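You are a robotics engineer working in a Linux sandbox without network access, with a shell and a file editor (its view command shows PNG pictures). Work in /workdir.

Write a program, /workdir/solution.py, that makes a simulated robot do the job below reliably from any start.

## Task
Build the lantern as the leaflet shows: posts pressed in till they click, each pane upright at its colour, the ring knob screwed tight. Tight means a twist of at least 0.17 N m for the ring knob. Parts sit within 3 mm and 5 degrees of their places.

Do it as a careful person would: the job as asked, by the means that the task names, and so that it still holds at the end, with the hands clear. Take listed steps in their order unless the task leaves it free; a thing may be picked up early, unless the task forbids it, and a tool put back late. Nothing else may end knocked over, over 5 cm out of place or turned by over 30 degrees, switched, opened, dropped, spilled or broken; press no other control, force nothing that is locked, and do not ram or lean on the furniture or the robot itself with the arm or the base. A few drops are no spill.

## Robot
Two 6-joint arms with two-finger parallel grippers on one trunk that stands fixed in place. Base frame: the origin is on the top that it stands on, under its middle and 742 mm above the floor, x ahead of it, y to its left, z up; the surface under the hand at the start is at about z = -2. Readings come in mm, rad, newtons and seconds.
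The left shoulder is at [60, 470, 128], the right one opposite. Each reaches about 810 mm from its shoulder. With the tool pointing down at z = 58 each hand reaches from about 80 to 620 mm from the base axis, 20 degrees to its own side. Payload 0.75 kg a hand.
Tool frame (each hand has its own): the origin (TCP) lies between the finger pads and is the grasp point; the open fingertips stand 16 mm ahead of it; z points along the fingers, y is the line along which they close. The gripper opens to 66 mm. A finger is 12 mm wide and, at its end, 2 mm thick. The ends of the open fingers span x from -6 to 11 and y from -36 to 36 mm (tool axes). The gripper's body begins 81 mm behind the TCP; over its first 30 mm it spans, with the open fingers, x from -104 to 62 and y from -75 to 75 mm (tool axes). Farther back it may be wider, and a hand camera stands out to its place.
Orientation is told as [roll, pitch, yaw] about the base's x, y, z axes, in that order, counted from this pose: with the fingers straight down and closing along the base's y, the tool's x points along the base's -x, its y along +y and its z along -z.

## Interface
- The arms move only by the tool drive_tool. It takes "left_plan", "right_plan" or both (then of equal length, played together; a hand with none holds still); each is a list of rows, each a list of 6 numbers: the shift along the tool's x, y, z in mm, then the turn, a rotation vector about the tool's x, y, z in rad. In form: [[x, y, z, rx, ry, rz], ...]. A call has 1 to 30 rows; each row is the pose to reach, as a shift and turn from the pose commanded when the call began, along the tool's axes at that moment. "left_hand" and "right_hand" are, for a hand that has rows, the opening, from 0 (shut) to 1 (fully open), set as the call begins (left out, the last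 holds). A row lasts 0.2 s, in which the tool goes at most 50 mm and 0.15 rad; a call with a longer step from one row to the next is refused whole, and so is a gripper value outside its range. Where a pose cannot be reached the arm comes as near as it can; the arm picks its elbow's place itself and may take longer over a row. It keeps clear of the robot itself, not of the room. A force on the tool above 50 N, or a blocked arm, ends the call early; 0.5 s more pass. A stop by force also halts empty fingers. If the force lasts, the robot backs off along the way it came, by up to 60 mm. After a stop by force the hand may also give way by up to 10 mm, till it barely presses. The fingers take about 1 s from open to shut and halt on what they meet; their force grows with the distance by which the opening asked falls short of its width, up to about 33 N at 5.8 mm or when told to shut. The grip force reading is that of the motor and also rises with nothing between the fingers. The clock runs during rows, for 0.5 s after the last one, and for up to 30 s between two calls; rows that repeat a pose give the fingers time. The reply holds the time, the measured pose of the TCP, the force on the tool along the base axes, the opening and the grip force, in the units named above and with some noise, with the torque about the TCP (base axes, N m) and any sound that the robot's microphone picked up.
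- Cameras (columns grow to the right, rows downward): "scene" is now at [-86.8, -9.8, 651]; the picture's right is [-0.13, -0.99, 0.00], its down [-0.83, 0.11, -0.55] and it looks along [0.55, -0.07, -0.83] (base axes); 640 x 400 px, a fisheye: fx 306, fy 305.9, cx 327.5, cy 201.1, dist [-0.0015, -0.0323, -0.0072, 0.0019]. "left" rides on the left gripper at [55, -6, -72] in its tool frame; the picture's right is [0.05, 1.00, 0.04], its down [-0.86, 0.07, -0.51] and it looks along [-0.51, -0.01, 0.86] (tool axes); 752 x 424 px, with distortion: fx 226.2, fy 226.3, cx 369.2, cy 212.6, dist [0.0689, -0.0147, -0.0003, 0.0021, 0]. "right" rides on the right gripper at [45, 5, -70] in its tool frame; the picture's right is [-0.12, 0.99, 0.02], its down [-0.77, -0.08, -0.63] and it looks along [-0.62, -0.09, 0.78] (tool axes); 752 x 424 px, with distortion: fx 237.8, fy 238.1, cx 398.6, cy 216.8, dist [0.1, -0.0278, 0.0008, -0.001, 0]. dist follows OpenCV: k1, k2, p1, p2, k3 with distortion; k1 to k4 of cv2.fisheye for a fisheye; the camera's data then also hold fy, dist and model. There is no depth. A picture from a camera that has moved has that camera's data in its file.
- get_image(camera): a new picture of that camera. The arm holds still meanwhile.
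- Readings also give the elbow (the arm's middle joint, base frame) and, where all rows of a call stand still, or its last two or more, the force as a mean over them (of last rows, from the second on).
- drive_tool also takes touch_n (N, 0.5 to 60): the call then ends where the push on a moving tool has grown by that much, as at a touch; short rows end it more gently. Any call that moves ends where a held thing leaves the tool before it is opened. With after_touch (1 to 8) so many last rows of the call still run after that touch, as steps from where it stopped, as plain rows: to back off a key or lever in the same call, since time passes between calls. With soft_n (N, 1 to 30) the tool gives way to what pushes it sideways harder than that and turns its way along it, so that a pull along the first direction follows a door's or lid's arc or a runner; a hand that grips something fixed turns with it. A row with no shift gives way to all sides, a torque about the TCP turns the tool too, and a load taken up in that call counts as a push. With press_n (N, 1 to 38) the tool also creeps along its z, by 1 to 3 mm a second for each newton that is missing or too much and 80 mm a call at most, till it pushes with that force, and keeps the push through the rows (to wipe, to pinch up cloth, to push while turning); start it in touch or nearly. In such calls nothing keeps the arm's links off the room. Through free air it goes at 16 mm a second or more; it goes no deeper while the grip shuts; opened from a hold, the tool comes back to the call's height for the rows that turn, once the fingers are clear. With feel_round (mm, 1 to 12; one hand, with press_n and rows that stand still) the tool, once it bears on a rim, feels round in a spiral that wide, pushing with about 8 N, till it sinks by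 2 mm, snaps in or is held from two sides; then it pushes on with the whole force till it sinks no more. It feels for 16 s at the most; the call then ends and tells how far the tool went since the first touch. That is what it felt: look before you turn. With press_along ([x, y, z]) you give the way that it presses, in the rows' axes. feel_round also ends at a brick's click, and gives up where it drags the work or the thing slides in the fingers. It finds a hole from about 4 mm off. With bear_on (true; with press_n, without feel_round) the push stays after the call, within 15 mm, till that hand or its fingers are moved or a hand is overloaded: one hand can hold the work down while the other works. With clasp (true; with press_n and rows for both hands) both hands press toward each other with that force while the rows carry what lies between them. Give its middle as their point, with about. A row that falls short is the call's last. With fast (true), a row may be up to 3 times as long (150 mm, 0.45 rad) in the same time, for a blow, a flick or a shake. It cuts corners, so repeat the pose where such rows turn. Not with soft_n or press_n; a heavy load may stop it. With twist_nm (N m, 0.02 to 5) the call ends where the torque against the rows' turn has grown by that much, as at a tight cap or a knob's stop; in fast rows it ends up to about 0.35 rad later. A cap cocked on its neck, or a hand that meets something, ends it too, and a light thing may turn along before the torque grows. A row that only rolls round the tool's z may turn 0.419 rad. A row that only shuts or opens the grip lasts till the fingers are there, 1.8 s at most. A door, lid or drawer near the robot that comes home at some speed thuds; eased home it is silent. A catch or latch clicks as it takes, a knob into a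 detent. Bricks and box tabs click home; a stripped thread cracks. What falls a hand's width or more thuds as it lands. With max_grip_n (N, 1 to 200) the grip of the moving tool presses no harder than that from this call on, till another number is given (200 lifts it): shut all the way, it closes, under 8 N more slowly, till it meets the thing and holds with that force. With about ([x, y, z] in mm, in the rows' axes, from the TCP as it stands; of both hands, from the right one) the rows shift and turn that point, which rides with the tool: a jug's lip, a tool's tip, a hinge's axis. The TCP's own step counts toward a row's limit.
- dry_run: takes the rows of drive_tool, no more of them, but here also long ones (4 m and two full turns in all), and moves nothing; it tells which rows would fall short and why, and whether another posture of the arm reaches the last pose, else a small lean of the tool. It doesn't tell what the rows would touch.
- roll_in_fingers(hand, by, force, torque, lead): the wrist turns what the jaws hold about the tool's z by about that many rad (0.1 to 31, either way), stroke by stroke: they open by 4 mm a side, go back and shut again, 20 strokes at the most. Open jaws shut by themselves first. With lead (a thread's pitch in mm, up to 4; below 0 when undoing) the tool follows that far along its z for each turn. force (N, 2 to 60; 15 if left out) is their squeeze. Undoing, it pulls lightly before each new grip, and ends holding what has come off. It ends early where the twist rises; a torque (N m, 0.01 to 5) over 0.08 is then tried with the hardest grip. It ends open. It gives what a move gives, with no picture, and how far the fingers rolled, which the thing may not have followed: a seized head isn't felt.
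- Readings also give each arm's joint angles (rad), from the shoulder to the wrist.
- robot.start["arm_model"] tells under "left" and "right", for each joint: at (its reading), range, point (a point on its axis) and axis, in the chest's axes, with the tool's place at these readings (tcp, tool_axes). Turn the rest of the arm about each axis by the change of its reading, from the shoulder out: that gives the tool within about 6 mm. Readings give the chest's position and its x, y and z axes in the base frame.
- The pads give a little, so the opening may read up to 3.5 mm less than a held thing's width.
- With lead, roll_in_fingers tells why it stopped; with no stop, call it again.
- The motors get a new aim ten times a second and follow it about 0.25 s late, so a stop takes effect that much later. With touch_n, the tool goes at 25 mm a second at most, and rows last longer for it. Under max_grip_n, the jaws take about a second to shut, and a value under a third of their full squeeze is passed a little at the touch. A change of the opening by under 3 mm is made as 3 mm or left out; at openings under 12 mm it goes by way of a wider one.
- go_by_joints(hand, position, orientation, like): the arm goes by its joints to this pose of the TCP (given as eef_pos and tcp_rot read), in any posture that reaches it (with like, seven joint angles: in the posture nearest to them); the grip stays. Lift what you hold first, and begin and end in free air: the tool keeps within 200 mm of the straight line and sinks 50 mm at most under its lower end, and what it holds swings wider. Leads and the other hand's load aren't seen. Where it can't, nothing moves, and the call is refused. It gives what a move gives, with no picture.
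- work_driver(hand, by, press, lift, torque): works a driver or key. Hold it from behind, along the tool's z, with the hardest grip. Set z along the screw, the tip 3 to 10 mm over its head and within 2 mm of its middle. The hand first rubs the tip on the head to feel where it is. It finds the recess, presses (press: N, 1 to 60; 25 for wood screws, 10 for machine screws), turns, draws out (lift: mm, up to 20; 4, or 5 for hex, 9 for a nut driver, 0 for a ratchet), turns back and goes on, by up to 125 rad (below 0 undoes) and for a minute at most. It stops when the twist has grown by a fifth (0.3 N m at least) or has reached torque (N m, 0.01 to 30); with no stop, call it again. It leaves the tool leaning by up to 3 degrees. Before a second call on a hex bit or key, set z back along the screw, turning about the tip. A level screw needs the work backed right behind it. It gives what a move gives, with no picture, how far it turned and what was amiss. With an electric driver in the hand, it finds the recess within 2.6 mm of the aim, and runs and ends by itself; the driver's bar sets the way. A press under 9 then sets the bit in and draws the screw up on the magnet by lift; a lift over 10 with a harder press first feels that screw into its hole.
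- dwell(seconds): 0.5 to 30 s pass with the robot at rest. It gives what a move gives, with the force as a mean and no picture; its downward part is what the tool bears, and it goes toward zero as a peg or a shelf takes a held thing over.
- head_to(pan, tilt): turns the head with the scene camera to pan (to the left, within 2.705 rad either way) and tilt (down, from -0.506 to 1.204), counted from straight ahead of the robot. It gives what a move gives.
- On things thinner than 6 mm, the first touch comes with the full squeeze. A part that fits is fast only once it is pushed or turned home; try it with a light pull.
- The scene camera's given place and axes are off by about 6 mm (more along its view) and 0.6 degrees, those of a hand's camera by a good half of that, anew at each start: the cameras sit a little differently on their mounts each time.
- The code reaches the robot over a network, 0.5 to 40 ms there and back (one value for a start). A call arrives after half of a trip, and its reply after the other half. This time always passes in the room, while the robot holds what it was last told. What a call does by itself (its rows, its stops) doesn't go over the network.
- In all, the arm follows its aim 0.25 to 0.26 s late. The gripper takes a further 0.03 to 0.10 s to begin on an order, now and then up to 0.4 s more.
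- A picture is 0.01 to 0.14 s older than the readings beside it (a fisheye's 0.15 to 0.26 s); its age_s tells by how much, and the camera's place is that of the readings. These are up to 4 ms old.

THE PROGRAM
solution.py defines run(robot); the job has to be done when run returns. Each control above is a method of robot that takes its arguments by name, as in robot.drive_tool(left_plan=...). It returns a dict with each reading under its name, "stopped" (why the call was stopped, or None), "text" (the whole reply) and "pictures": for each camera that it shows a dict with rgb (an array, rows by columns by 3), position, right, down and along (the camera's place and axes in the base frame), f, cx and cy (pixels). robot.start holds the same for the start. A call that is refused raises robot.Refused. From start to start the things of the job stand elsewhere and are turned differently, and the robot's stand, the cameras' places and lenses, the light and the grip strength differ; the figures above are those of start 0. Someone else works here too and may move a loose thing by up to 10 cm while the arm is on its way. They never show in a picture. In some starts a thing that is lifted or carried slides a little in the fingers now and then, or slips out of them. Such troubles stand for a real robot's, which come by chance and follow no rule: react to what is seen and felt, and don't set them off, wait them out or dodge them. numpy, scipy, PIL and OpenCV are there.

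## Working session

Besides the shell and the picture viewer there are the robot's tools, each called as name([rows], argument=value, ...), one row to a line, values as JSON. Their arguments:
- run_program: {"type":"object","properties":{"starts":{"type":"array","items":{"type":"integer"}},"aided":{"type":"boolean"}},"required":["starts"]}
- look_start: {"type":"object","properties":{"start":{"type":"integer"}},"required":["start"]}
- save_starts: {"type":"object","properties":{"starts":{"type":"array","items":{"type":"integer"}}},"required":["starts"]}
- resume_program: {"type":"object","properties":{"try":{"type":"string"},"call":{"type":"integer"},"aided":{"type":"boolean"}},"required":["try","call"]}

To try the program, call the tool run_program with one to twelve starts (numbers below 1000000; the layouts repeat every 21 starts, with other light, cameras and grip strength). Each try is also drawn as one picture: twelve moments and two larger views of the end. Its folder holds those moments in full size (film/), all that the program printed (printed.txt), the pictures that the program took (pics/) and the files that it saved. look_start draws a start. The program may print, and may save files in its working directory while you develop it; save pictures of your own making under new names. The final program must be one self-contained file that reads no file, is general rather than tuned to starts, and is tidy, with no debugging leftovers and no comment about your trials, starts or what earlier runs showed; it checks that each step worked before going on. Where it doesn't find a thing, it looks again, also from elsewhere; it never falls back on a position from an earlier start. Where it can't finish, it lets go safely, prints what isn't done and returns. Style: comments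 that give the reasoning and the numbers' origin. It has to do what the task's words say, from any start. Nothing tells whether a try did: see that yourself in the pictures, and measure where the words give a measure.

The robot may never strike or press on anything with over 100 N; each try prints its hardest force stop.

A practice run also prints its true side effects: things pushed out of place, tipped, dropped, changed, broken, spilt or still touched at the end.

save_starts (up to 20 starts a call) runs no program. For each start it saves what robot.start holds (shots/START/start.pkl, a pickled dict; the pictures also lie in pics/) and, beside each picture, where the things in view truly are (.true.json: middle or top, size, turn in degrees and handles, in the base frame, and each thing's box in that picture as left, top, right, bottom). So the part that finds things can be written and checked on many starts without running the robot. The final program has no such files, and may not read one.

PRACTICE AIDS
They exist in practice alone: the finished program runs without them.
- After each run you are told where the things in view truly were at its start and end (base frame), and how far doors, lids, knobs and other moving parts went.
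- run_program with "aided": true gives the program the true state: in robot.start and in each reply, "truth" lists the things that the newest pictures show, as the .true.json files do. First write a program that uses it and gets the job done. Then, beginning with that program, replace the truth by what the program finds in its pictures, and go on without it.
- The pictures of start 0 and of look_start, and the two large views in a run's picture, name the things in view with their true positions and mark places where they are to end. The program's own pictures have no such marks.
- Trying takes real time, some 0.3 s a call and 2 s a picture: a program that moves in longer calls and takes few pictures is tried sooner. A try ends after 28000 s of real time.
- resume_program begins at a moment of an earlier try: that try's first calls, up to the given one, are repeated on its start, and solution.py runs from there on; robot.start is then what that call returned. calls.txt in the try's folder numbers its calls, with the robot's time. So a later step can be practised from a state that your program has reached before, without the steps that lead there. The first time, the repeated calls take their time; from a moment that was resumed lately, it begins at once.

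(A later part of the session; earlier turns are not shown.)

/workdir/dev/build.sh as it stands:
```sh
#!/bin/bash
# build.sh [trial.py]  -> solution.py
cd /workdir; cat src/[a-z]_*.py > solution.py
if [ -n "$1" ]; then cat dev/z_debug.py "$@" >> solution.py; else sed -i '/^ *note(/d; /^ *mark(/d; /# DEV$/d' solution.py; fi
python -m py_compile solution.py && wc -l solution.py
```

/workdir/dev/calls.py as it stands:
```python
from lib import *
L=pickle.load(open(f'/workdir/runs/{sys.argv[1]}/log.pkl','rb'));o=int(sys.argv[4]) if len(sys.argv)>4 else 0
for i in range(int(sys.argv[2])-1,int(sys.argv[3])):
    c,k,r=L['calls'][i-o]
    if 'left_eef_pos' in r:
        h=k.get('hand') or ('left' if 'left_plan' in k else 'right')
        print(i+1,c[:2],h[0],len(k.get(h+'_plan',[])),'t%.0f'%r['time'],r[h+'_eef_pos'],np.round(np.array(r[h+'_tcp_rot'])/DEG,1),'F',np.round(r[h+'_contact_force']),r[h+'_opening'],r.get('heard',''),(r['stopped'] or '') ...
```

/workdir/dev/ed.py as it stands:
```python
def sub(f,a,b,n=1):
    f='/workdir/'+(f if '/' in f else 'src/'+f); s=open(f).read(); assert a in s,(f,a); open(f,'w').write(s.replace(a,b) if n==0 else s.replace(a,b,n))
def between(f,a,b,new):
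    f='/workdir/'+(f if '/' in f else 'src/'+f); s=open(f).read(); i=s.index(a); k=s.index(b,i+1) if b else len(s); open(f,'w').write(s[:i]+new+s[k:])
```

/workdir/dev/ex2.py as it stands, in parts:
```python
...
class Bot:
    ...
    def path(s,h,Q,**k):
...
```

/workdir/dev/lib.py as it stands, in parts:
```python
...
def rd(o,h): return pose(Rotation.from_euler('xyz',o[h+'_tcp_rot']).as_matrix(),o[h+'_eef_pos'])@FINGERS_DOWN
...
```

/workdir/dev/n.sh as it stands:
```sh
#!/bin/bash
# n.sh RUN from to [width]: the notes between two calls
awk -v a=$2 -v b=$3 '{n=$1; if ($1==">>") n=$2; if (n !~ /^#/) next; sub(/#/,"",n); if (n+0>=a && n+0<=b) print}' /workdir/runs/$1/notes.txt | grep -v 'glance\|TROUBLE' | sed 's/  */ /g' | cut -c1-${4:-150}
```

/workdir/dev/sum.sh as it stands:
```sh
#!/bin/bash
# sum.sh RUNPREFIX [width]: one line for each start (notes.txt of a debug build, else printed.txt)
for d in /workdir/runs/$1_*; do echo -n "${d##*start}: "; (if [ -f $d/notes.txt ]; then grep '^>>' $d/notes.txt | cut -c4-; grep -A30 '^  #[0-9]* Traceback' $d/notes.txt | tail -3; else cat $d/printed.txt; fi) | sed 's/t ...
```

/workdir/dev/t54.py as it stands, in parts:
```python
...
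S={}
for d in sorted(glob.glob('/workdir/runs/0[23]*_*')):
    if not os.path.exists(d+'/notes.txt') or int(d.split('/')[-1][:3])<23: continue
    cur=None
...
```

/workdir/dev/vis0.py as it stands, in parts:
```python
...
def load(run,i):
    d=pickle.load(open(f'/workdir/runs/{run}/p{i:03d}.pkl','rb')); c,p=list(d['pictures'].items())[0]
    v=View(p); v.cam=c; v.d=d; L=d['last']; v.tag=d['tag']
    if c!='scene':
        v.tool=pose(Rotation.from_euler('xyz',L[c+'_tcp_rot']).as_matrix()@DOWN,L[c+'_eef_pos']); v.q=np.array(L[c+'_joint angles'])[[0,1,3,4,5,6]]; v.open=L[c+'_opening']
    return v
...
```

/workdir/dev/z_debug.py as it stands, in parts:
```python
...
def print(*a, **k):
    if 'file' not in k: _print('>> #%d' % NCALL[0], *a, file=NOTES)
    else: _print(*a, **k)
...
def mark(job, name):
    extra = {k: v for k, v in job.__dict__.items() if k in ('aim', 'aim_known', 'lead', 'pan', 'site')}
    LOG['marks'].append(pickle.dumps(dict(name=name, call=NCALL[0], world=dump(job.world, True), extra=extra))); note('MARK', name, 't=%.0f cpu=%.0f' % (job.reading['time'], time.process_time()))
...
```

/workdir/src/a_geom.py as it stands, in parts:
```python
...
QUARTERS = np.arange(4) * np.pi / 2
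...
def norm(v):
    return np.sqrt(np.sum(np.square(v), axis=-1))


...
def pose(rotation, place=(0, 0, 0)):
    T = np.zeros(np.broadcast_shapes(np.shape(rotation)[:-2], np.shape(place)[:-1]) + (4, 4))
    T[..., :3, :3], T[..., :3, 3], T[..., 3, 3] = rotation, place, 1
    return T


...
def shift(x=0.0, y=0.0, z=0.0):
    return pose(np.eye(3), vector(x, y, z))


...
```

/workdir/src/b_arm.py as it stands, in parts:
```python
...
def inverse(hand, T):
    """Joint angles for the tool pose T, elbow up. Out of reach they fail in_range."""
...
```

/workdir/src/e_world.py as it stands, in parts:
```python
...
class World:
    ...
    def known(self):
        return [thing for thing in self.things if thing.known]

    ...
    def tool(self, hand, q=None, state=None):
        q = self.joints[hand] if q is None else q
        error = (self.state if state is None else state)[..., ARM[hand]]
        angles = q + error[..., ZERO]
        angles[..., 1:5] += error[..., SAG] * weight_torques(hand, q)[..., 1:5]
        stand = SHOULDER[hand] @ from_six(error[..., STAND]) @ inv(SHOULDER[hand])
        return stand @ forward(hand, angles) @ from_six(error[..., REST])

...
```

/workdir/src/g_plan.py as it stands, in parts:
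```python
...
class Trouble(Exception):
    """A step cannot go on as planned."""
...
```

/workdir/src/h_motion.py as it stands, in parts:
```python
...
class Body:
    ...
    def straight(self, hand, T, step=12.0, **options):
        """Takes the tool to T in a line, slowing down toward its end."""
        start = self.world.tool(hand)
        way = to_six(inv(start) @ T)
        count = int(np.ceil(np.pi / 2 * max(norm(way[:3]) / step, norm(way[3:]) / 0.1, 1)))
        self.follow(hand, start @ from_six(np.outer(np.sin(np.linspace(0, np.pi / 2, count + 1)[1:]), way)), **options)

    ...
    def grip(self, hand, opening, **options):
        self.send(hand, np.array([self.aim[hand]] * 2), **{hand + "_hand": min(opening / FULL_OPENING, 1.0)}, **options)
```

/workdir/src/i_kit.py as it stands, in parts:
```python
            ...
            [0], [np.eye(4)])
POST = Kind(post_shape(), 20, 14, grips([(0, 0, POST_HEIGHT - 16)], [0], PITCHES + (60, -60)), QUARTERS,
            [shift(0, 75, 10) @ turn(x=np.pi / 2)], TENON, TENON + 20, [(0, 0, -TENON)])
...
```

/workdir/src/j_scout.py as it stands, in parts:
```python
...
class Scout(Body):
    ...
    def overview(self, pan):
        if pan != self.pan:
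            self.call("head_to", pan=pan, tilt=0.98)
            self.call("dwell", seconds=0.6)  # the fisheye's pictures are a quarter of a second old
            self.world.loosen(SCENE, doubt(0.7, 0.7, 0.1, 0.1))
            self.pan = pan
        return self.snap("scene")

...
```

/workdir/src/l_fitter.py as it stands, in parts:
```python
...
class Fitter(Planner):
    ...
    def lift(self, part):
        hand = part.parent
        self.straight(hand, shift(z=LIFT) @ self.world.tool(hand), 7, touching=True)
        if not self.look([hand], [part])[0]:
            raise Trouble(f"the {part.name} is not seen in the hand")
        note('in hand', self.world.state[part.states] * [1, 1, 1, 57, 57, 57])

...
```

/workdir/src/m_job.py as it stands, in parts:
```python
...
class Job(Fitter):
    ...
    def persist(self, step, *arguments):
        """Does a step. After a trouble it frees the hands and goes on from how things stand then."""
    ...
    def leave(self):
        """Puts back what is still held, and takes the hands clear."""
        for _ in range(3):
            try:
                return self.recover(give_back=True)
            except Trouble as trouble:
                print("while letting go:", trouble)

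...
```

```bash
cd /workdir/dev; ./n.sh 033_start129 300 316 220; python calls.py 033_start129 308 314; echo; ./n.sh 033_start133 88 215 120 | grep -v 'MARK\|settled' ; echo; ./n.sh 033_start134 300 335 150 | grep -v MARK
```

```text
 #300 dipped 5 [0.04 0.32 4.32] 10.3 [-0.1 1. 2.4]
 #301 down -1.0 [ 0.33 0.1 -0.55] [-2.6 -7.9 4.2]
 #303 seen [ 0.04 0.38 -0.53] in hand [ 0.06 0.05 -1.78 0.1 -0.45 0. ]
 #308 final True 0.12842444835360922 [ 0.16 0.48 0.13 0.11 -0.21 -0.01]
 #308 MARK done candle t=592 cpu=89
 #311 drive_tool right hand out of reach, approached as far as the arm can: row 16 (row 16: the arm can't take that pose from this posture; short by 3.0 mm and 0.0 rad)
>> #311 trying again: the right arm was stopped: out of reach
 #314 pick blue pane right 9.9
309 dr l 30 t599 [307.6, 473.1, 376.7] [  2.2 -16.   -0.7] F [ 5. -0.  5.] 65.8  
310 dr l 2 t600 [307.5, 473.4, 376.5] [  2.2 -15.9  -0.7] F [ 5. -1.  5.] 65.8  
311 dr r 30 t605 [171.1, -337.0, 545.0] [-47.8 -33.1 114.1] F [ 1.  1. -7.] 56.9  
312 dr r 21 t610 [315.5, -464.0, 378.3] [  0.8 -14.9  -0.3] F [-1. -0.  0.] 56.9  
313 go r 0 t611 [315.5, -464.0, 378.3] [  0.8 -14.9  -0.3] F [ 2. -0.  3.] 56.9  

 #91 line up [-2.25 1.45 7.69]
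 #99 line up [-0.95 -0.46 -0.63]
 #107 line up [ 0.8 -0.02 0.01]
 #110 dipped 5 [ 3.88 0.64 13.81] 13.6 [ 5.3 -12.3 8.6]
 #114 line up [3.12 0.93 4.93]
 #118 line up [0.2 0.44 6.04]
 #126 line up [-1.18 0.16 0.19]
 #134 line up [-0.36 -0.46 -1.96]
 #142 line up [-0.62 0.23 -0.86]
 #145 dipped 5 [ 4.96 1.22 13.92] 13.6 [ 1.7 -2.8 5.6]
 #148 line up [3.52 1.67 2.31]
 #156 line up [ 1.72 -0.48 8.21]
 #162 line up [ 0.32 0.12 -0.54]
 #165 dipped 5 [ 5.3 0.94 13.99] 13.6 [ 5.6 -12.1 8.6]
 #169 line up [2.83 0.33 0.87]
 #177 line up [-1.17 -1.16 -0.91]
 #180 line up [ 0.22 -0.1 0.24]
 #183 dipped 5 [ 4.81 1.44 13.66] 13.6 [ 5.9 -12. 8.6]
 #186 line up [2.3 1.07 2.11]
 #189 line up [-0.05 -0.48 0.06]
 #192 dipped 5 [ 4.01 0.93 13.5 ] 13.6 [ 1.2 -2.8 8.1]
>> #193 trying again: the post 1 does not go in
 #201 line up [ 1.65 -0.43 10.85]
 #209 line up [-0.35 0.65 0.77]
 #212 dipped 5 [ 3.59 1.72 13.74] 13.6 [ 6.1 -12.2 7.1]

 #302 line up [ 1.36 -1.74 16.06 1.36 -1.44 17.05]
 #308 settled 6 0.61
 #310 line up [-0.58 0.2 -0.36 -0.58 0.03 -0.46]
 #313 dipped 5 [ -1.28 0.67 137.85 -1.25 0.67 140.46] 147.6 [0.9 5.4 4.2]
 #316 deeper [ -0.14 0.27 130.48 -0.14 0.71 130.58] 147.6 [ 1.74 11.38 5.65]
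 #319 down 3.6 [0.28 0.66 3.78 0.28 1.32 3.8 ] [-0.2 4.4 2.4]
 #320 down -1.0 [-0.61 0.72 0.37 -0.61 1.48 1.46] [ -2.4 -13.1 -0.4]
 #322 miss blue pane pic 126 left m0.44 n16 s1
 #322 miss blue pane pic 126 left m0.38 n16 s2
 #322 seen [ 8.79 0.68 -1.3 8.8 1.24 -1.95] in hand [-7.81 -0.16 6.28 -0.01 2.95 0.12]
>> #322 trying again: the blue pane does not go all the way down
 #332 line up [-0.43 -0.94 18.08 -0.43 -0.79 18.38]
```

```bash
cd /workdir/dev; ./n.sh 033_start133 213 250 120 | grep -v 'MARK\|settled'; cat > t56.py <<'E'
from lib import *
np.set_printoptions(precision=1)
L=pickle.load(open(f'/workdir/runs/{sys.argv[1]}/log.pkl','rb'));h=sys.argv[2];last=None
for i in range(int(sys.argv[3])-1,int(sys.argv[4])):
    c,k,r=L['calls'][i]
    if 'left_eef_pos' not in r: continue
    q=inverse(h,rd(r,h))
    if c=='go_by_joints' and last is not None and k['hand']==h:
        a=np.delete(k['like'],2);print(i+1,'aim-q0',1000*(a-last),'moved',1000*(q-last),r[h+'_eef_pos'],np.round(r[h+'_contact_force']))
    last=q
print(q)
E
python t56.py 033_start133 left 170 192
```

```text
 #216 line up [1.03 1.94 3.81]
 #224 line up [0.84 0.52 1.51]
 #227 line up [-0.07 0.37 -0.86]
 #230 dipped 5 [0.41 0.35 5.71] 13.6 [ 5.2 -11. 1.8]
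 #231 down 0.2 [2.15 0.14 1.28] [ 5.5 -10.8 6.2]
 #232 down -2.3 [2.6 0.2 1.18] [ 2.3 -4.4 6. ]
 #233 drive_tool heard: snap
 #233 push 20 [[ 0.71 0.33 -0.35]] [ 1.58 -3.93 16.94] snap
 #235 seen [ 0.94 -0.08 -0.11] in hand [-0.01 0.05 -1.62 0.03 0.16 -0.02]
 #240 final True 0.366558778430754 [ 0.12 0.21 0.37 -0.02 -0.27 0.7 ]
 #243 pick post 2 left 8.4
171 aim-q0 [-0.1 -4.6 -1.7  2.1 -2.9 -0.1] moved [ 0.2  4.8  0.2  1.6  3.5 -0.9] [294.1, -111.6, 168.5] [-0.  2.  1.]
172 aim-q0 [ -4.1 -24.6 -19.7   2.1  -2.9  -0.1] moved [-3.6 -0.3 -7.2  2.5  0.1 -3.6] [296.3, -112.0, 171.7] [-4.  8. -4.]
173 aim-q0 [  8.6 -24.4   1.7  -8.8  -2.9  -0.1] moved [ 5.6  1.5 -0.3 -6.9  1.6  0.9] [294.0, -112.7, 170.5] [ 4. -9.  1.]
174 aim-q0 [ -0.  -24.9   2.2   1.9  -2.9  -0.1] moved [ 0.8 -1.   6.9 -0.7 -3.1  0.3] [293.4, -112.2, 168.6] [  4. -12.   3.]
175 aim-q0 [ -3.  -42.2  -9.2   1.9  -2.9  -0.1] moved [-1.2 -1.2  1.3  5.2  1.  -2.1] [293.1, -111.9, 168.9] [  4. -11.  -3.]
178 aim-q0 [ -3.3  -6.5 -19.7   1.9  -2.9  -0.1] moved [-2.   2.  -6.1  1.9  0.5 -2.3] [294.4, -112.5, 170.1] [-8. 14. -4.]
181 aim-q0 [  1.3 -24.6  25.2   1.9 -39.6  -0.1] moved [  0.3  -2.8  18.2  -2.5 -33.9   1.3] [296.3, -114.4, 167.9] [  6. -12.   9.]
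187 aim-q0 [  7.7 -42.9   5.7  -8.8  -2.9  -0.1] moved [ 4.8 -3.9 10.7 -6.8 -1.   1.1] [293.2, -111.9, 169.9] [  8. -18.   2.]
190 aim-q0 [  0.5  -3.4  10.7   1.7 -29.5  -0.1] moved [  0.3   2.4   8.6  -2.  -24.2   4.7] [294.9, -114.1, 167.4] [ 1. -3.  8.]
[ 1.1  0.6  1.   0.2  1.  -0.2]
```

```bash
cd /workdir/dev; cat > t57.py <<'E'
from lib import *
import re
S={}
for d in sorted(glob.glob('/workdir/runs/0[23]*_*')):
    if not os.path.exists(d+'/log.pkl') or int(d.split('/')[-1][:3]) not in (25,26,27,31,32,33): continue
    L=pickle.load(open(d+'/log.pkl','rb'))['calls'];k=None
    for l in open(d+'/notes.txt'):
        m=re.search(r'#(\d+) MARK lined (.*) t=',l)
        if m: n=int(m.group(1));k=re.sub(r' \d','',m.group(2)).split()[-1]
        m=re.search(r'dipped 5 \[(.*?)\] ([\d.]+)',l)
        if m:
            off=np.array(m.group(1).split(),float).reshape(-1,3);e=float(m.group(2))
            c,a,r=L[n];h=a['hand'];r0=[x[2] for x in L[:n] if 'left_eef_pos' in x[2]][-1];q0=inverse(h,rd(r0,h));q1=inverse(h,rd(r,h))
            S.setdefault((k,bool(abs(q1-q0)[3:5].max()>0.010)),[]).append((norm(off[:,:2].mean(0)),off[:,2].max()<e-3))
for k in sorted(S):
    v=np.array(S[k]);print(k,len(v),np.percentile(v[:,0],[50,90,100]),'in %.2f'%v[:,1].mean())
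E
python t57.py
```

```text
('candle', False) 7 [0.66 0.99 1.07] in 0.86
('candle', True) 75 [ 0.6  10.11 14.14] in 0.80
('frame', False) 4 [0.41 0.46 0.48] in 0.25
('frame', True) 79 [0.68 1.08 2.63] in 0.65
('knob', False) 35 [0.25 0.54 0.73] in 0.86
('knob', True) 35 [0.2  0.67 2.22] in 0.86
('pane', False) 3 [0.8  0.96 1.  ] in 1.00
('pane', True) 291 [ 0.76  1.69 12.84] in 0.92
('post', False) 48 [0.67 2.36 3.2 ] in 0.52
('post', True) 290 [0.49 2.01 5.38] in 0.72
('roof', False) 3 [0.75 0.76 0.77] in 0.67
('roof', True) 66 [0.83 1.33 2.03] in 0.94
```

```bash
cd /workdir/dev; cat > t58.py <<'E'
import re,glob,numpy as np,os
P={};N={}
for d in sorted(glob.glob('/workdir/runs/0[23]*_*')):
    if not os.path.exists(d+'/notes.txt') or int(d.split('/')[-1][:3]) not in (24,25,26,27,31,32,33) or '031_start116' in d: continue
    last=None;cnt=0
    for l in open(d+'/notes.txt'):
        m=re.search(r'MARK lined (.*) t=',l)
        if m: k=re.sub(r' \d','',m.group(1)).split()[-1];cnt+=1
        if 'MARK done' in l: last=None;N.setdefault(k,[]).append(cnt);cnt=0
        m=re.search(r'dipped 5 \[(.*?)\] ([\d.]+)',l)
        if m:
            o=np.array(m.group(1).split(),float).reshape(-1,3)[:,:2].mean(0)
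            if last is not None and 1.5<np.linalg.norm(last)<7: P.setdefault(k,[]).append(o@last/(last@last))
            last=o
for k in P: print(k,len(P[k]),np.round(np.percentile(P[k],[10,25,50,75,90]),2))
for k in N: print(k,np.bincount(N[k]))
E
python t58.py
```

```text
frame 2 [0.31 0.54 0.91 1.28 1.51]
post 64 [-0.19 -0.02  0.1   0.72  1.01]
knob 3 [-0.15 -0.14 -0.13 -0.07 -0.03]
pane 13 [-0.18  0.15  0.37  0.57  0.88]
candle 1 [-0.11 -0.11 -0.11 -0.11 -0.11]
post [  0 286  30   9   0   1   0   1   0   0   0   1]
candle [ 0 80  1]
pane [  0 294  13   4]
frame [ 0 63 10  2  1]
roof [ 0 75  0  1]
knob [ 0 72  4]
```

```bash
cd /workdir/dev; cp -r ../src /tmp/src_033; ./n.sh 021_start42 585 601 120 | grep 'gripped\|left the'; cat > e_tmp.py <<'E'
from ed import *
sub('i_kit.py','''PITCHES + (60, -60)), QUARTERS,''','''range(-90, 91, 15)), QUARTERS,''')
E
python e_tmp.py; cat > drop.py <<'E'
def trial(robot):
    job=Job(robot);w=job.world
    job.persist(job.survey)
    for thing in w.known():
        if thing.scaled and thing.parent is None and not thing.seen_close: job.persist(job.inspect, thing)
    job.persist(job.name_panes);job.persist(job.make_room)
    R=np.random.default_rng(int(abs(w.pose(job.base)[0,3])*1000));part=job.posts[0];lift=job.lift
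    def drop(p):
        lift(p);job.lift=lift;h=p.parent
        job.straight(h,shift(*R.normal(0,20,2),R.uniform(20,60))@w.tool(h))
        job.grip(h,40);job.grip(h,0);mark(job,'dropped');raise Trouble('dropped for the test')
    job.lift=drop
    try: job.persist(job.fit,part);print('FITTED')
    except Trouble as t: print('gave up',t)
    job.leave();job.overview(0.0)
E
./build.sh dev/drop.py
```

```text
 #600 drive_tool heard: thud / stopped in row 7 (right hand): the held thing left the tool; the commanded pose is now th
>> #600 trying again: the right arm was stopped: stopped in row 7 (right hand): the held thing left the tool; the comman
2564 solution.py
```

run_program(starts=[105,106,107,110,117,122])

```text
start 105: the program ran to its end; ended at 210 s after 94 calls; force stops 0; side effects: none; picture: runs/034_start105/film.png
truly, at the start (base frame, mm): lantern base middle [220.0, -166.0, 14.0], turned 169.0 degrees; lantern candle middle [339.0, 56.0, 30.0], turned 126.0 degrees; green pane middle [426.0, -14.0, 74.0], turned 9.0 degrees; yellow pane middle [432.0, -55.0, 74.0], turned 9.0 degrees; blue pane middle [439.0, -96.0, 74.0], turned 9.0 degrees; red pane middle [446.0, -137.0, 74.0], turned 9.0 degrees; top frame middle [251.0, 409.0, 4.0], turned 43.0 degrees; copper roof middle [370.0, -455.0, 35.0], turned -18.0 degrees; corner post middle [418.0, 310.0, 88.0], turned 83.0 degrees; corner post middle [413.0, 266.0, 88.0], turned -107.0 degrees; corner post middle [407.0, 223.0, 88.0], turned 83.0 degrees; corner post middle [402.0, 180.0, 88.0], turned 172.0 degrees; ring knob middle [233.0, 157.0, 7.0], turned -30.0 degrees; pane holder middle [436.0, -77.0, 12.0], turned -81.0 degrees; post holder middle [410.0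, 245.0, 9.0], turned -97.0 degrees; lantern leaflet middle [622.0, -1.0, 137.0], turned -86.0 degrees
truly, at the end (base frame, mm): lantern base middle [220.0, -166.0, 14.0], turned 169.0 degrees; lantern candle middle [339.0, 56.0, 30.0], turned 126.0 degrees; green pane middle [426.0, -14.0, 74.0], turned 9.0 degrees; yellow pane middle [432.0, -55.0, 74.0], turned 9.0 degrees; blue pane middle [439.0, -96.0, 74.0], turned 9.0 degrees; red pane middle [446.0, -137.0, 74.0], turned 9.0 degrees; top frame middle [251.0, 409.0, 4.0], turned 43.0 degrees; copper roof middle [370.0, -455.0, 35.0], turned -18.0 degrees; corner post middle [418.0, 309.0, 88.0], turned 83.0 degrees; corner post middle [413.0, 266.0, 88.0], turned -107.0 degrees; corner post middle [407.0, 223.0, 88.0], turned 83.0 degrees; corner post middle [442.0, 109.0, 7.0], turned -5.0 degrees; ring knob middle [233.0, 157.0, 7.0], turned -30.0 degrees; post holder middle [410.0, 245.0, 9.0], turned -97.0 degrees

start 106: the program ran to its end; ended at 235 s after 112 calls; force stops 0; side effects: none; picture: runs/034_start106/film.png
truly, at the start (base frame, mm): lantern base middle [217.0, -113.0, 14.0], turned -72.0 degrees; lantern candle middle [495.0, 283.0, 32.0], turned -132.0 degrees; green pane middle [431.0, -217.0, 80.0], turned 8.0 degrees; yellow pane middle [437.0, -263.0, 80.0], turned 8.0 degrees; blue pane middle [418.0, -126.0, 80.0], turned 8.0 degrees; red pane middle [424.0, -171.0, 80.0], turned 8.0 degrees; top frame middle [165.0, 279.0, 3.0], turned 104.0 degrees; copper roof middle [467.0, -458.0, 38.0], turned 110.0 degrees; corner post middle [385.0, 167.0, 95.0], turned 175.0 degrees; corner post middle [386.0, 119.0, 95.0], turned 91.0 degrees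; corner post middle [387.0, 71.0, 95.0], turned -90.0 degrees; corner post middle [388.0, 23.0, 95.0], turned 91.0 degrees; ring knob middle [206.0, 63.0, 6.0], turned -66.0 degrees; post holder middle [387.0, 95.0, 8.0], turned -89.0 degrees; pane holder middle [428.0, -196.0, 11.0], turned -82.0 degrees; lantern leaflet middle [610.0, -18.0, 124.0], turned -89.0 degrees
truly, at the end (base frame, mm): lantern base middle [217.0, -113.0, 14.0], turned -72.0 degrees; lantern candle middle [495.0, 283.0, 32.0], turned -132.0 degrees; green pane middle [431.0, -217.0, 80.0], turned 8.0 degrees; yellow pane middle [437.0, -263.0, 80.0], turned 8.0 degrees; blue pane middle [418.0, -126.0, 80.0], turned 8.0 degrees; red pane middle [424.0, -171.0, 80.0], turned 8.0 degrees; top frame middle [165.0, 279.0, 3.0], turned 104.0 degrees; copper roof middle [467.0, -458.0, 38.0], turned 110.0 degrees; corner post middle [443.0, 155.0, 26.0], turned 1.0 degrees; corner post middle [386.0, 119.0, 95.0], turned 91.0 degrees; corner post middle [387.0, 71.0, 95.0], turned -90.0 degrees; corner post middle [388.0, 23.0, 95.0], turned 91.0 degrees; ring knob middle [206.0, 63.0, 6.0], turned -66.0 degrees

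start 107: the program ran to its end; ended at 194 s after 81 calls; force stops 0; side effects: lt post0 was dropped, not set down; picture: runs/034_start107/film.png
truly, at the start (base frame, mm): lantern base middle [214.0, -148.0, 13.0], turned 175.0 degrees; lantern candle middle [176.0, 11.0, 31.0], turned -14.0 degrees; green pane middle [415.0, -258.0, 77.0], turned 162.0 degrees; yellow pane middle [428.0, -220.0, 77.0], turned 162.0 degrees; blue pane middle [401.0, -301.0, 77.0], turned -18.0 degrees; red pane middle [387.0, -343.0, 77.0], turned -18.0 degrees; top frame middle [177.0, 181.0, 3.0], turned 177.0 degrees; copper roof middle [419.0, -540.0, 36.0], turned 0.0 degrees; corner post middle [443.0, 207.0, 92.0], turned 98.0 degrees; corner post middle [450.0, 161.0, 92.0], turned 98.0 degrees; corner post middle [456.0, 115.0, 92.0], turned 178.0 degrees; corner post middle [463.0, 69.0, 92.0], turned 9.0 degrees; ring knob middle [436.0, -50.0, 5.0], turned 90.0 degrees; post holder middle [453.0, 138.0, 8.0], turned -82.0 degrees; pane holder middle [408.0, -281.0, 11.0], turned -108.0 degrees; lantern leaflet middle [631.0, -135.0, 133.0], turned -96.0 degrees
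truly, at the end (base frame, mm): lantern base middle [214.0, -148.0, 13.0], turned 175.0 degrees; lantern candle middle [176.0, 11.0, 31.0], turned -14.0 degrees; green pane middle [415.0, -258.0, 77.0], turned 162.0 degrees; yellow pane middle [428.0, -220.0, 77.0], turned 162.0 degrees; blue pane middle [401.0, -301.0, 77.0], turned -18.0 degrees; red pane middle [387.0, -343.0, 77.0], turned -18.0 degrees; top frame middle [177.0, 181.0, 3.0], turned 177.0 degrees; copper roof middle [419.0, -540.0, 36.0], turned 0.0 degrees; corner post middle [446.0, 227.0, 106.0], turned 96.0 degrees; corner post middle [450.0, 161.0, 92.0], turned 98.0 degrees; corner post middle [456.0, 115.0, 92.0], turned 178.0 degrees; corner post middle [463.0, 69.0, 92.0], turned 9.0 degrees; ring knob middle [436.0, -50.0, 5.0], turned 90.0 degrees; pane holder middle [408.0, -281.0, 11.0], turned -108.0 degrees; folded red t-shirt middle [277.0, 751.0, 25.0], turned -95.0 degrees

start 110: the program ran to its end; ended at 212 s after 89 calls; force stops 0; side effects: none; picture: runs/034_start110/film.png
truly, at the start (base frame, mm): lantern base middle [201.0, -107.0, 9.0], turned -177.0 degrees; lantern candle middle [304.0, 47.0, 26.0], turned 134.0 degrees; green pane middle [376.0, -233.0, 70.0], turned -2.0 degrees; yellow pane middle [374.0, -275.0, 70.0], turned -2.0 degrees; blue pane middle [373.0, -317.0, 70.0], turned -2.0 degrees; red pane middle [371.0, -359.0, 70.0], turned -2.0 degrees; top frame middle [270.0, 265.0, 0.0], turned 9.0 degrees; copper roof middle [339.0, -587.0, 31.0], turned -21.0 degrees; corner post middle [397.0, 125.0, 84.0], turned -170.0 degrees; corner post middle [400.0, 81.0, 84.0], turned 93.0 degrees; corner post middle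 [402.0, 36.0, 84.0], turned 93.0 degrees; corner post middle [404.0, -8.0, 84.0], turned 93.0 degrees; ring knob middle [231.0, 79.0, 2.0], turned -86.0 degrees; post holder middle [401.0, 59.0, 5.0], turned -87.0 degrees; pane holder middle [373.0, -298.0, 7.0], turned -92.0 degrees; lantern leaflet middle [560.0, -125.0, 123.0], turned -93.0 degrees
truly, at the end (base frame, mm): lantern base middle [201.0, -107.0, 9.0], turned -177.0 degrees; lantern candle middle [304.0, 47.0, 26.0], turned 134.0 degrees; green pane middle [376.0, -233.0, 70.0], turned -2.0 degrees; yellow pane middle [374.0, -275.0, 70.0], turned -2.0 degrees; blue pane middle [373.0, -317.0, 70.0], turned -2.0 degrees; red pane middle [371.0, -359.0, 70.0], turned -2.0 degrees; top frame middle [270.0, 265.0, 0.0], turned 9.0 degrees; copper roof middle [339.0, -587.0, 31.0], turned -21.0 degrees; corner post middle [414.0, 192.0, 17.0], turned -172.0 degrees; corner post middle [400.0, 81.0, 84.0], turned 93.0 degrees; corner post middle [402.0, 36.0, 84.0], turned 93.0 degrees; corner post middle [404.0, -8.0, 84.0], turned 93.0 degrees; ring knob middle [231.0, 79.0, 2.0], turned -86.0 degrees; pane holder middle [373.0, -298.0, 7.0], turned -92.0 degrees

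start 117: the program ran to its end; ended at 229 s after 101 calls; force stops 0; side effects: lt post3 was dropped, not set down; picture: runs/034_start117/film.png
truly, at the start (base frame, mm): lantern base middle [138.0, -162.0, 13.0], turned -61.0 degrees; lantern candle middle [361.0, -58.0, 31.0], turned -134.0 degrees; green pane middle [411.0, -181.0, 79.0], turned -4.0 degrees; yellow pane middle [404.0, -272.0, 79.0], turned -4.0 degrees; blue pane middle [408.0, -226.0, 79.0], turned -4.0 degrees; red pane middle [415.0, -134.0, 79.0], turned -4.0 degrees; top frame middle [282.0, 418.0, 2.0], turned 39.0 degrees; copper roof middle [327.0, -485.0, 37.0], turned -63.0 degrees; corner post middle [363.0, 267.0, 94.0], turned 78.0 degrees; corner post middle [351.0, 220.0, 94.0], turned -15.0 degrees; corner post middle [339.0, 174.0, 94.0], turned 75.0 degrees; corner post middle [326.0, 127.0, 94.0], turned 75.0 degrees; ring knob middle [227.0, 97.0, 5.0], turned -27.0 degrees; post holder middle [345.0, 197.0, 7.0], turned -105.0 degrees; pane holder middle [409.0, -205.0, 11.0], turned -94.0 degrees; lantern leaflet middle [587.0, 149.0, 133.0], turned -83.0 degrees
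truly, at the end (base frame, mm): lantern base middle [138.0, -162.0, 13.0], turned -61.0 degrees; lantern candle middle [361.0, -58.0, 31.0], turned -134.0 degrees; green pane middle [411.0, -181.0, 79.0], turned -4.0 degrees; yellow pane middle [404.0, -272.0, 79.0], turned -4.0 degrees; blue pane middle [408.0, -226.0, 79.0], turned -4.0 degrees; red pane middle [415.0, -134.0, 79.0], turned -4.0 degrees; top frame middle [282.0, 418.0, 2.0], turned 39.0 degrees; copper roof middle [327.0, -485.0, 37.0], turned -63.0 degrees; corner post middle [363.0, 267.0, 94.0], turned 78.0 degrees; corner post middle [351.0, 220.0, 94.0], turned -15.0 degrees; corner post middle [339.0, 174.0, 94.0], turned 75.0 degrees; corner post middle [337.0, 52.0, 84.0], turned 72.0 degrees; ring knob middle [227.0, 97.0, 5.0], turned -27.0 degrees; post holder middle [345.0, 197.0, 7.0], turned -105.0 degrees

start 122: the program ran to its end; ended at 238 s after 101 calls; force stops 0; side effects: none; picture: runs/034_start122/film.png
truly, at the start (base frame, mm): lantern base middle [241.0, -53.0, 7.0], turned -178.0 degrees; lantern candle middle [194.0, 57.0, 24.0], turned 10.0 degrees; green pane middle [297.0, -269.0, 68.0], turned 23.0 degrees; yellow pane middle [281.0, -230.0, 68.0], turned 23.0 degrees; blue pane middle [312.0, -305.0, 68.0], turned 23.0 degrees; red pane middle [328.0, -344.0, 68.0], turned 23.0 degrees; top frame middle [304.0, 303.0, -2.0], turned -154.0 degrees; copper roof middle [300.0, -558.0, 29.0], turned -52.0 degrees; corner post middle [469.0, 238.0, 82.0], turned 75.0 degrees; corner post middle [458.0, 196.0, 82.0], turned 75.0 degrees; corner post middle [446.0, 153.0, 82.0], turned -14.0 degrees; corner post middle [435.0,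 110.0, 82.0], turned 75.0 degrees; ring knob middle [316.0, 109.0, 0.0], turned -171.0 degrees; post holder middle [452.0, 174.0, 3.0], turned -105.0 degrees; pane holder middle [304.0, -287.0, 5.0], turned -67.0 degrees; lantern leaflet middle [621.0, -105.0, 134.0], turned -95.0 degrees
truly, at the end (base frame, mm): lantern base middle [241.0, -53.0, 7.0], turned -178.0 degrees; lantern candle middle [194.0, 57.0, 24.0], turned 10.0 degrees; green pane middle [297.0, -269.0, 68.0], turned 23.0 degrees; yellow pane middle [281.0, -230.0, 68.0], turned 23.0 degrees; blue pane middle [312.0, -305.0, 68.0], turned 23.0 degrees; red pane middle [328.0, -344.0, 68.0], turned 23.0 degrees; top frame middle [304.0, 303.0, -2.0], turned -154.0 degrees; copper roof middle [300.0, -558.0, 29.0], turned -52.0 degrees; corner post middle [469.0, 238.0, 82.0], turned 75.0 degrees; corner post middle [458.0, 196.0, 82.0], turned 75.0 degrees; corner post middle [445.0, 154.0, 82.0], turned -15.0 degrees; corner post middle [504.0, 152.0, 1.0], turned 132.0 degrees; ring knob middle [316.0, 109.0, 0.0], turned -171.0 degrees; pane holder middle [304.0, -287.0, 5.0], turned -67.0 degrees
```

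```bash
cd /workdir/dev; ./sum.sh 034 520; python - <<'E'
import cv2,glob,numpy as np
ims=[cv2.imread(sorted(glob.glob(d+'/pics/*scene.png'))[-1])[70:300,120:450] for d in sorted(glob.glob('/workdir/runs/034_*'))]
ims=[cv2.resize(i,None,fx=1.5,fy=1.5,interpolation=cv2.INTER_CUBIC) for i in ims]
cv2.imwrite('/workdir/v/a.png',np.vstack([np.hstack(ims[:3]),np.hstack(ims[3:])]))
E
```

```text
105: #74 !dropped for the test;#74 the post 1 has slipped out of the hand;#77 looking for the post 1;#86 !the post 1 is out of reach;#89 !the post 1 is out of reach;#90 !the post 1 is out of reach;#91 !the post 1 is out of reach;#92 !the post 1 is out of reach;#93 !the post 1 is out of reach;#93 gave up the post 1 is out of reach;
106: #76 !dropped for the test;#76 the post 1 has slipped out of the hand;#78 looking for the post 1;#87 !the post 1 is out of reach;#90 looking for the post 1;#99 !the post 1 is out of reach;#102 looking for the post 1;#106 !the post 1 is out of reach;#109 !the post 1 is out of reach;#110 !the post 1 is out of reach;#111 !the post 1 is out of reach;#111 gave up the post 1 is out of reach;
107: #47 !the ring knob has been moved;#72 !dropped for the test;#72 the post 1 has slipped out of the hand;#74 looking for the post 1;#75 !the post 1 is out of reach;#76 !the post 1 is out of reach;#77 !the post 1 is out of reach;#78 !the post 1 is out of reach;#79 !the post 1 is out of reach;#80 !the post 1 is out of reach;#80 gave up the post 1 is out of reach;
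110: #75 !dropped for the test;#75 the post 1 has slipped out of the hand;#77 looking for the post 1;#81 !the post 1 is out of reach;#84 !the post 1 is out of reach;#85 !the post 1 is out of reach;#86 !the post 1 is out of reach;#87 !the post 1 is out of reach;#88 !the post 1 is out of reach;#88 gave up the post 1 is out of reach;
117: #76 !dropped for the test;#76 the post 1 has slipped out of the hand;#78 looking for the post 1;#87 !the post 1 is out of reach;#90 looking for the post 1;#94 !the post 1 is out of reach;#97 !the post 1 is out of reach;#98 !the post 1 is out of reach;#99 !the post 1 is out of reach;#100 !the post 1 is out of reach;#100 gave up the post 1 is out of reach;
122: #73 !dropped for the test;#73 the post 1 has slipped out of the hand;#78 !the post 1 is not where it was;#82 !the post 1 is not where it was;#84 looking for the post 1, ring knob;#95 !the post 1 is out of reach;#98 !the post 1 is out of reach;#99 !the post 1 is out of reach;#100 !the post 1 is out of reach;#100 gave up the post 1 is out of reach;
```

View /workdir/v/a.png

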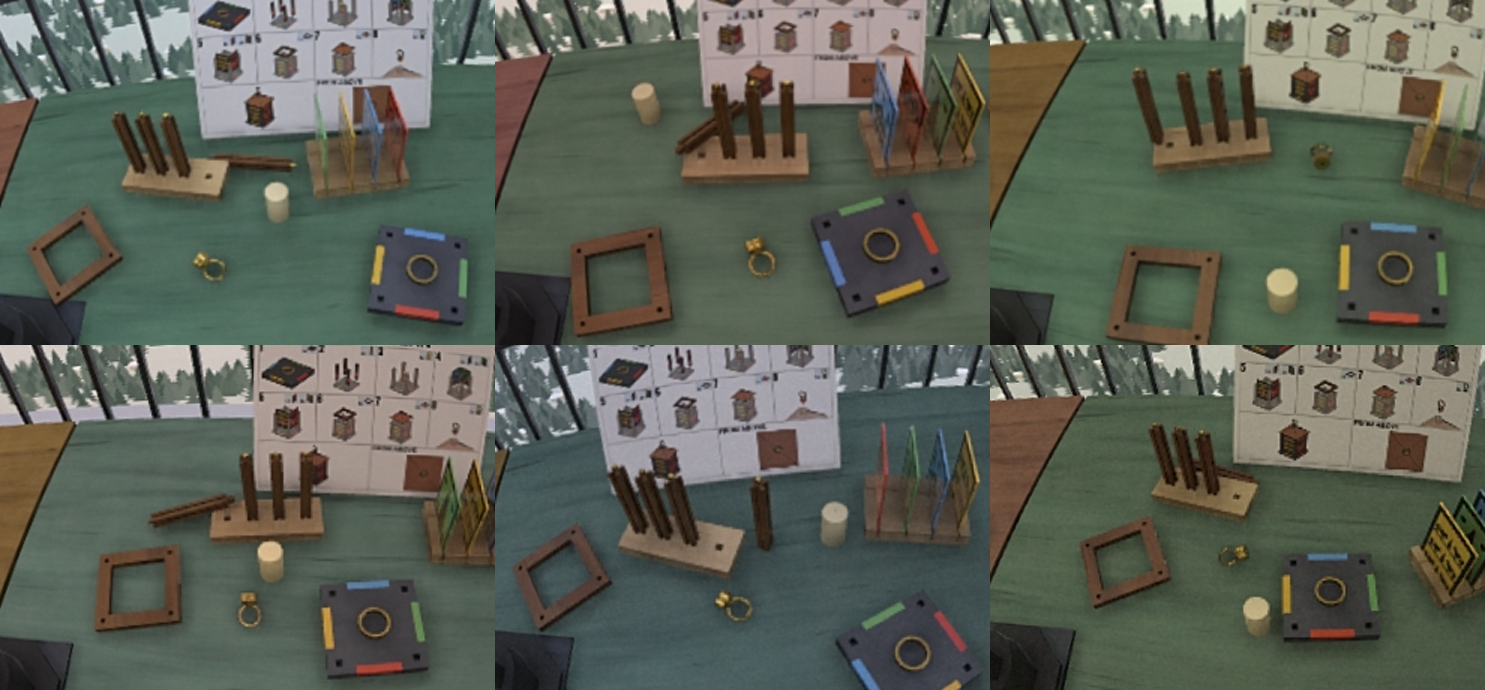

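```bash
cd /workdir && diff -r /tmp/src_033 src; cp /tmp/src_033/* /workdir/src/ 2>&1; cd dev && ./build.sh; awk 'length>120' ../solution.py; python lint.py; wc ../solution.py; grep -n "note(\|mark(\|DEV\|truth\|open(\|imwrite\|pickle" ../solution.py
```

```text
diff -r /tmp/src_033/i_kit.py src/i_kit.py
37c37
< POST = Kind(post_shape(), 20, 14, grips([(0, 0, POST_HEIGHT - 16)], [0], PITCHES + (60, -60)), QUARTERS,
---
> POST = Kind(post_shape(), 20, 14, grips([(0, 0, POST_HEIGHT - 16)], [0], range(-90, 91, 15)), QUARTERS,
2467 solution.py
unused def run
  2467  14999 126929 ../solution.py
```

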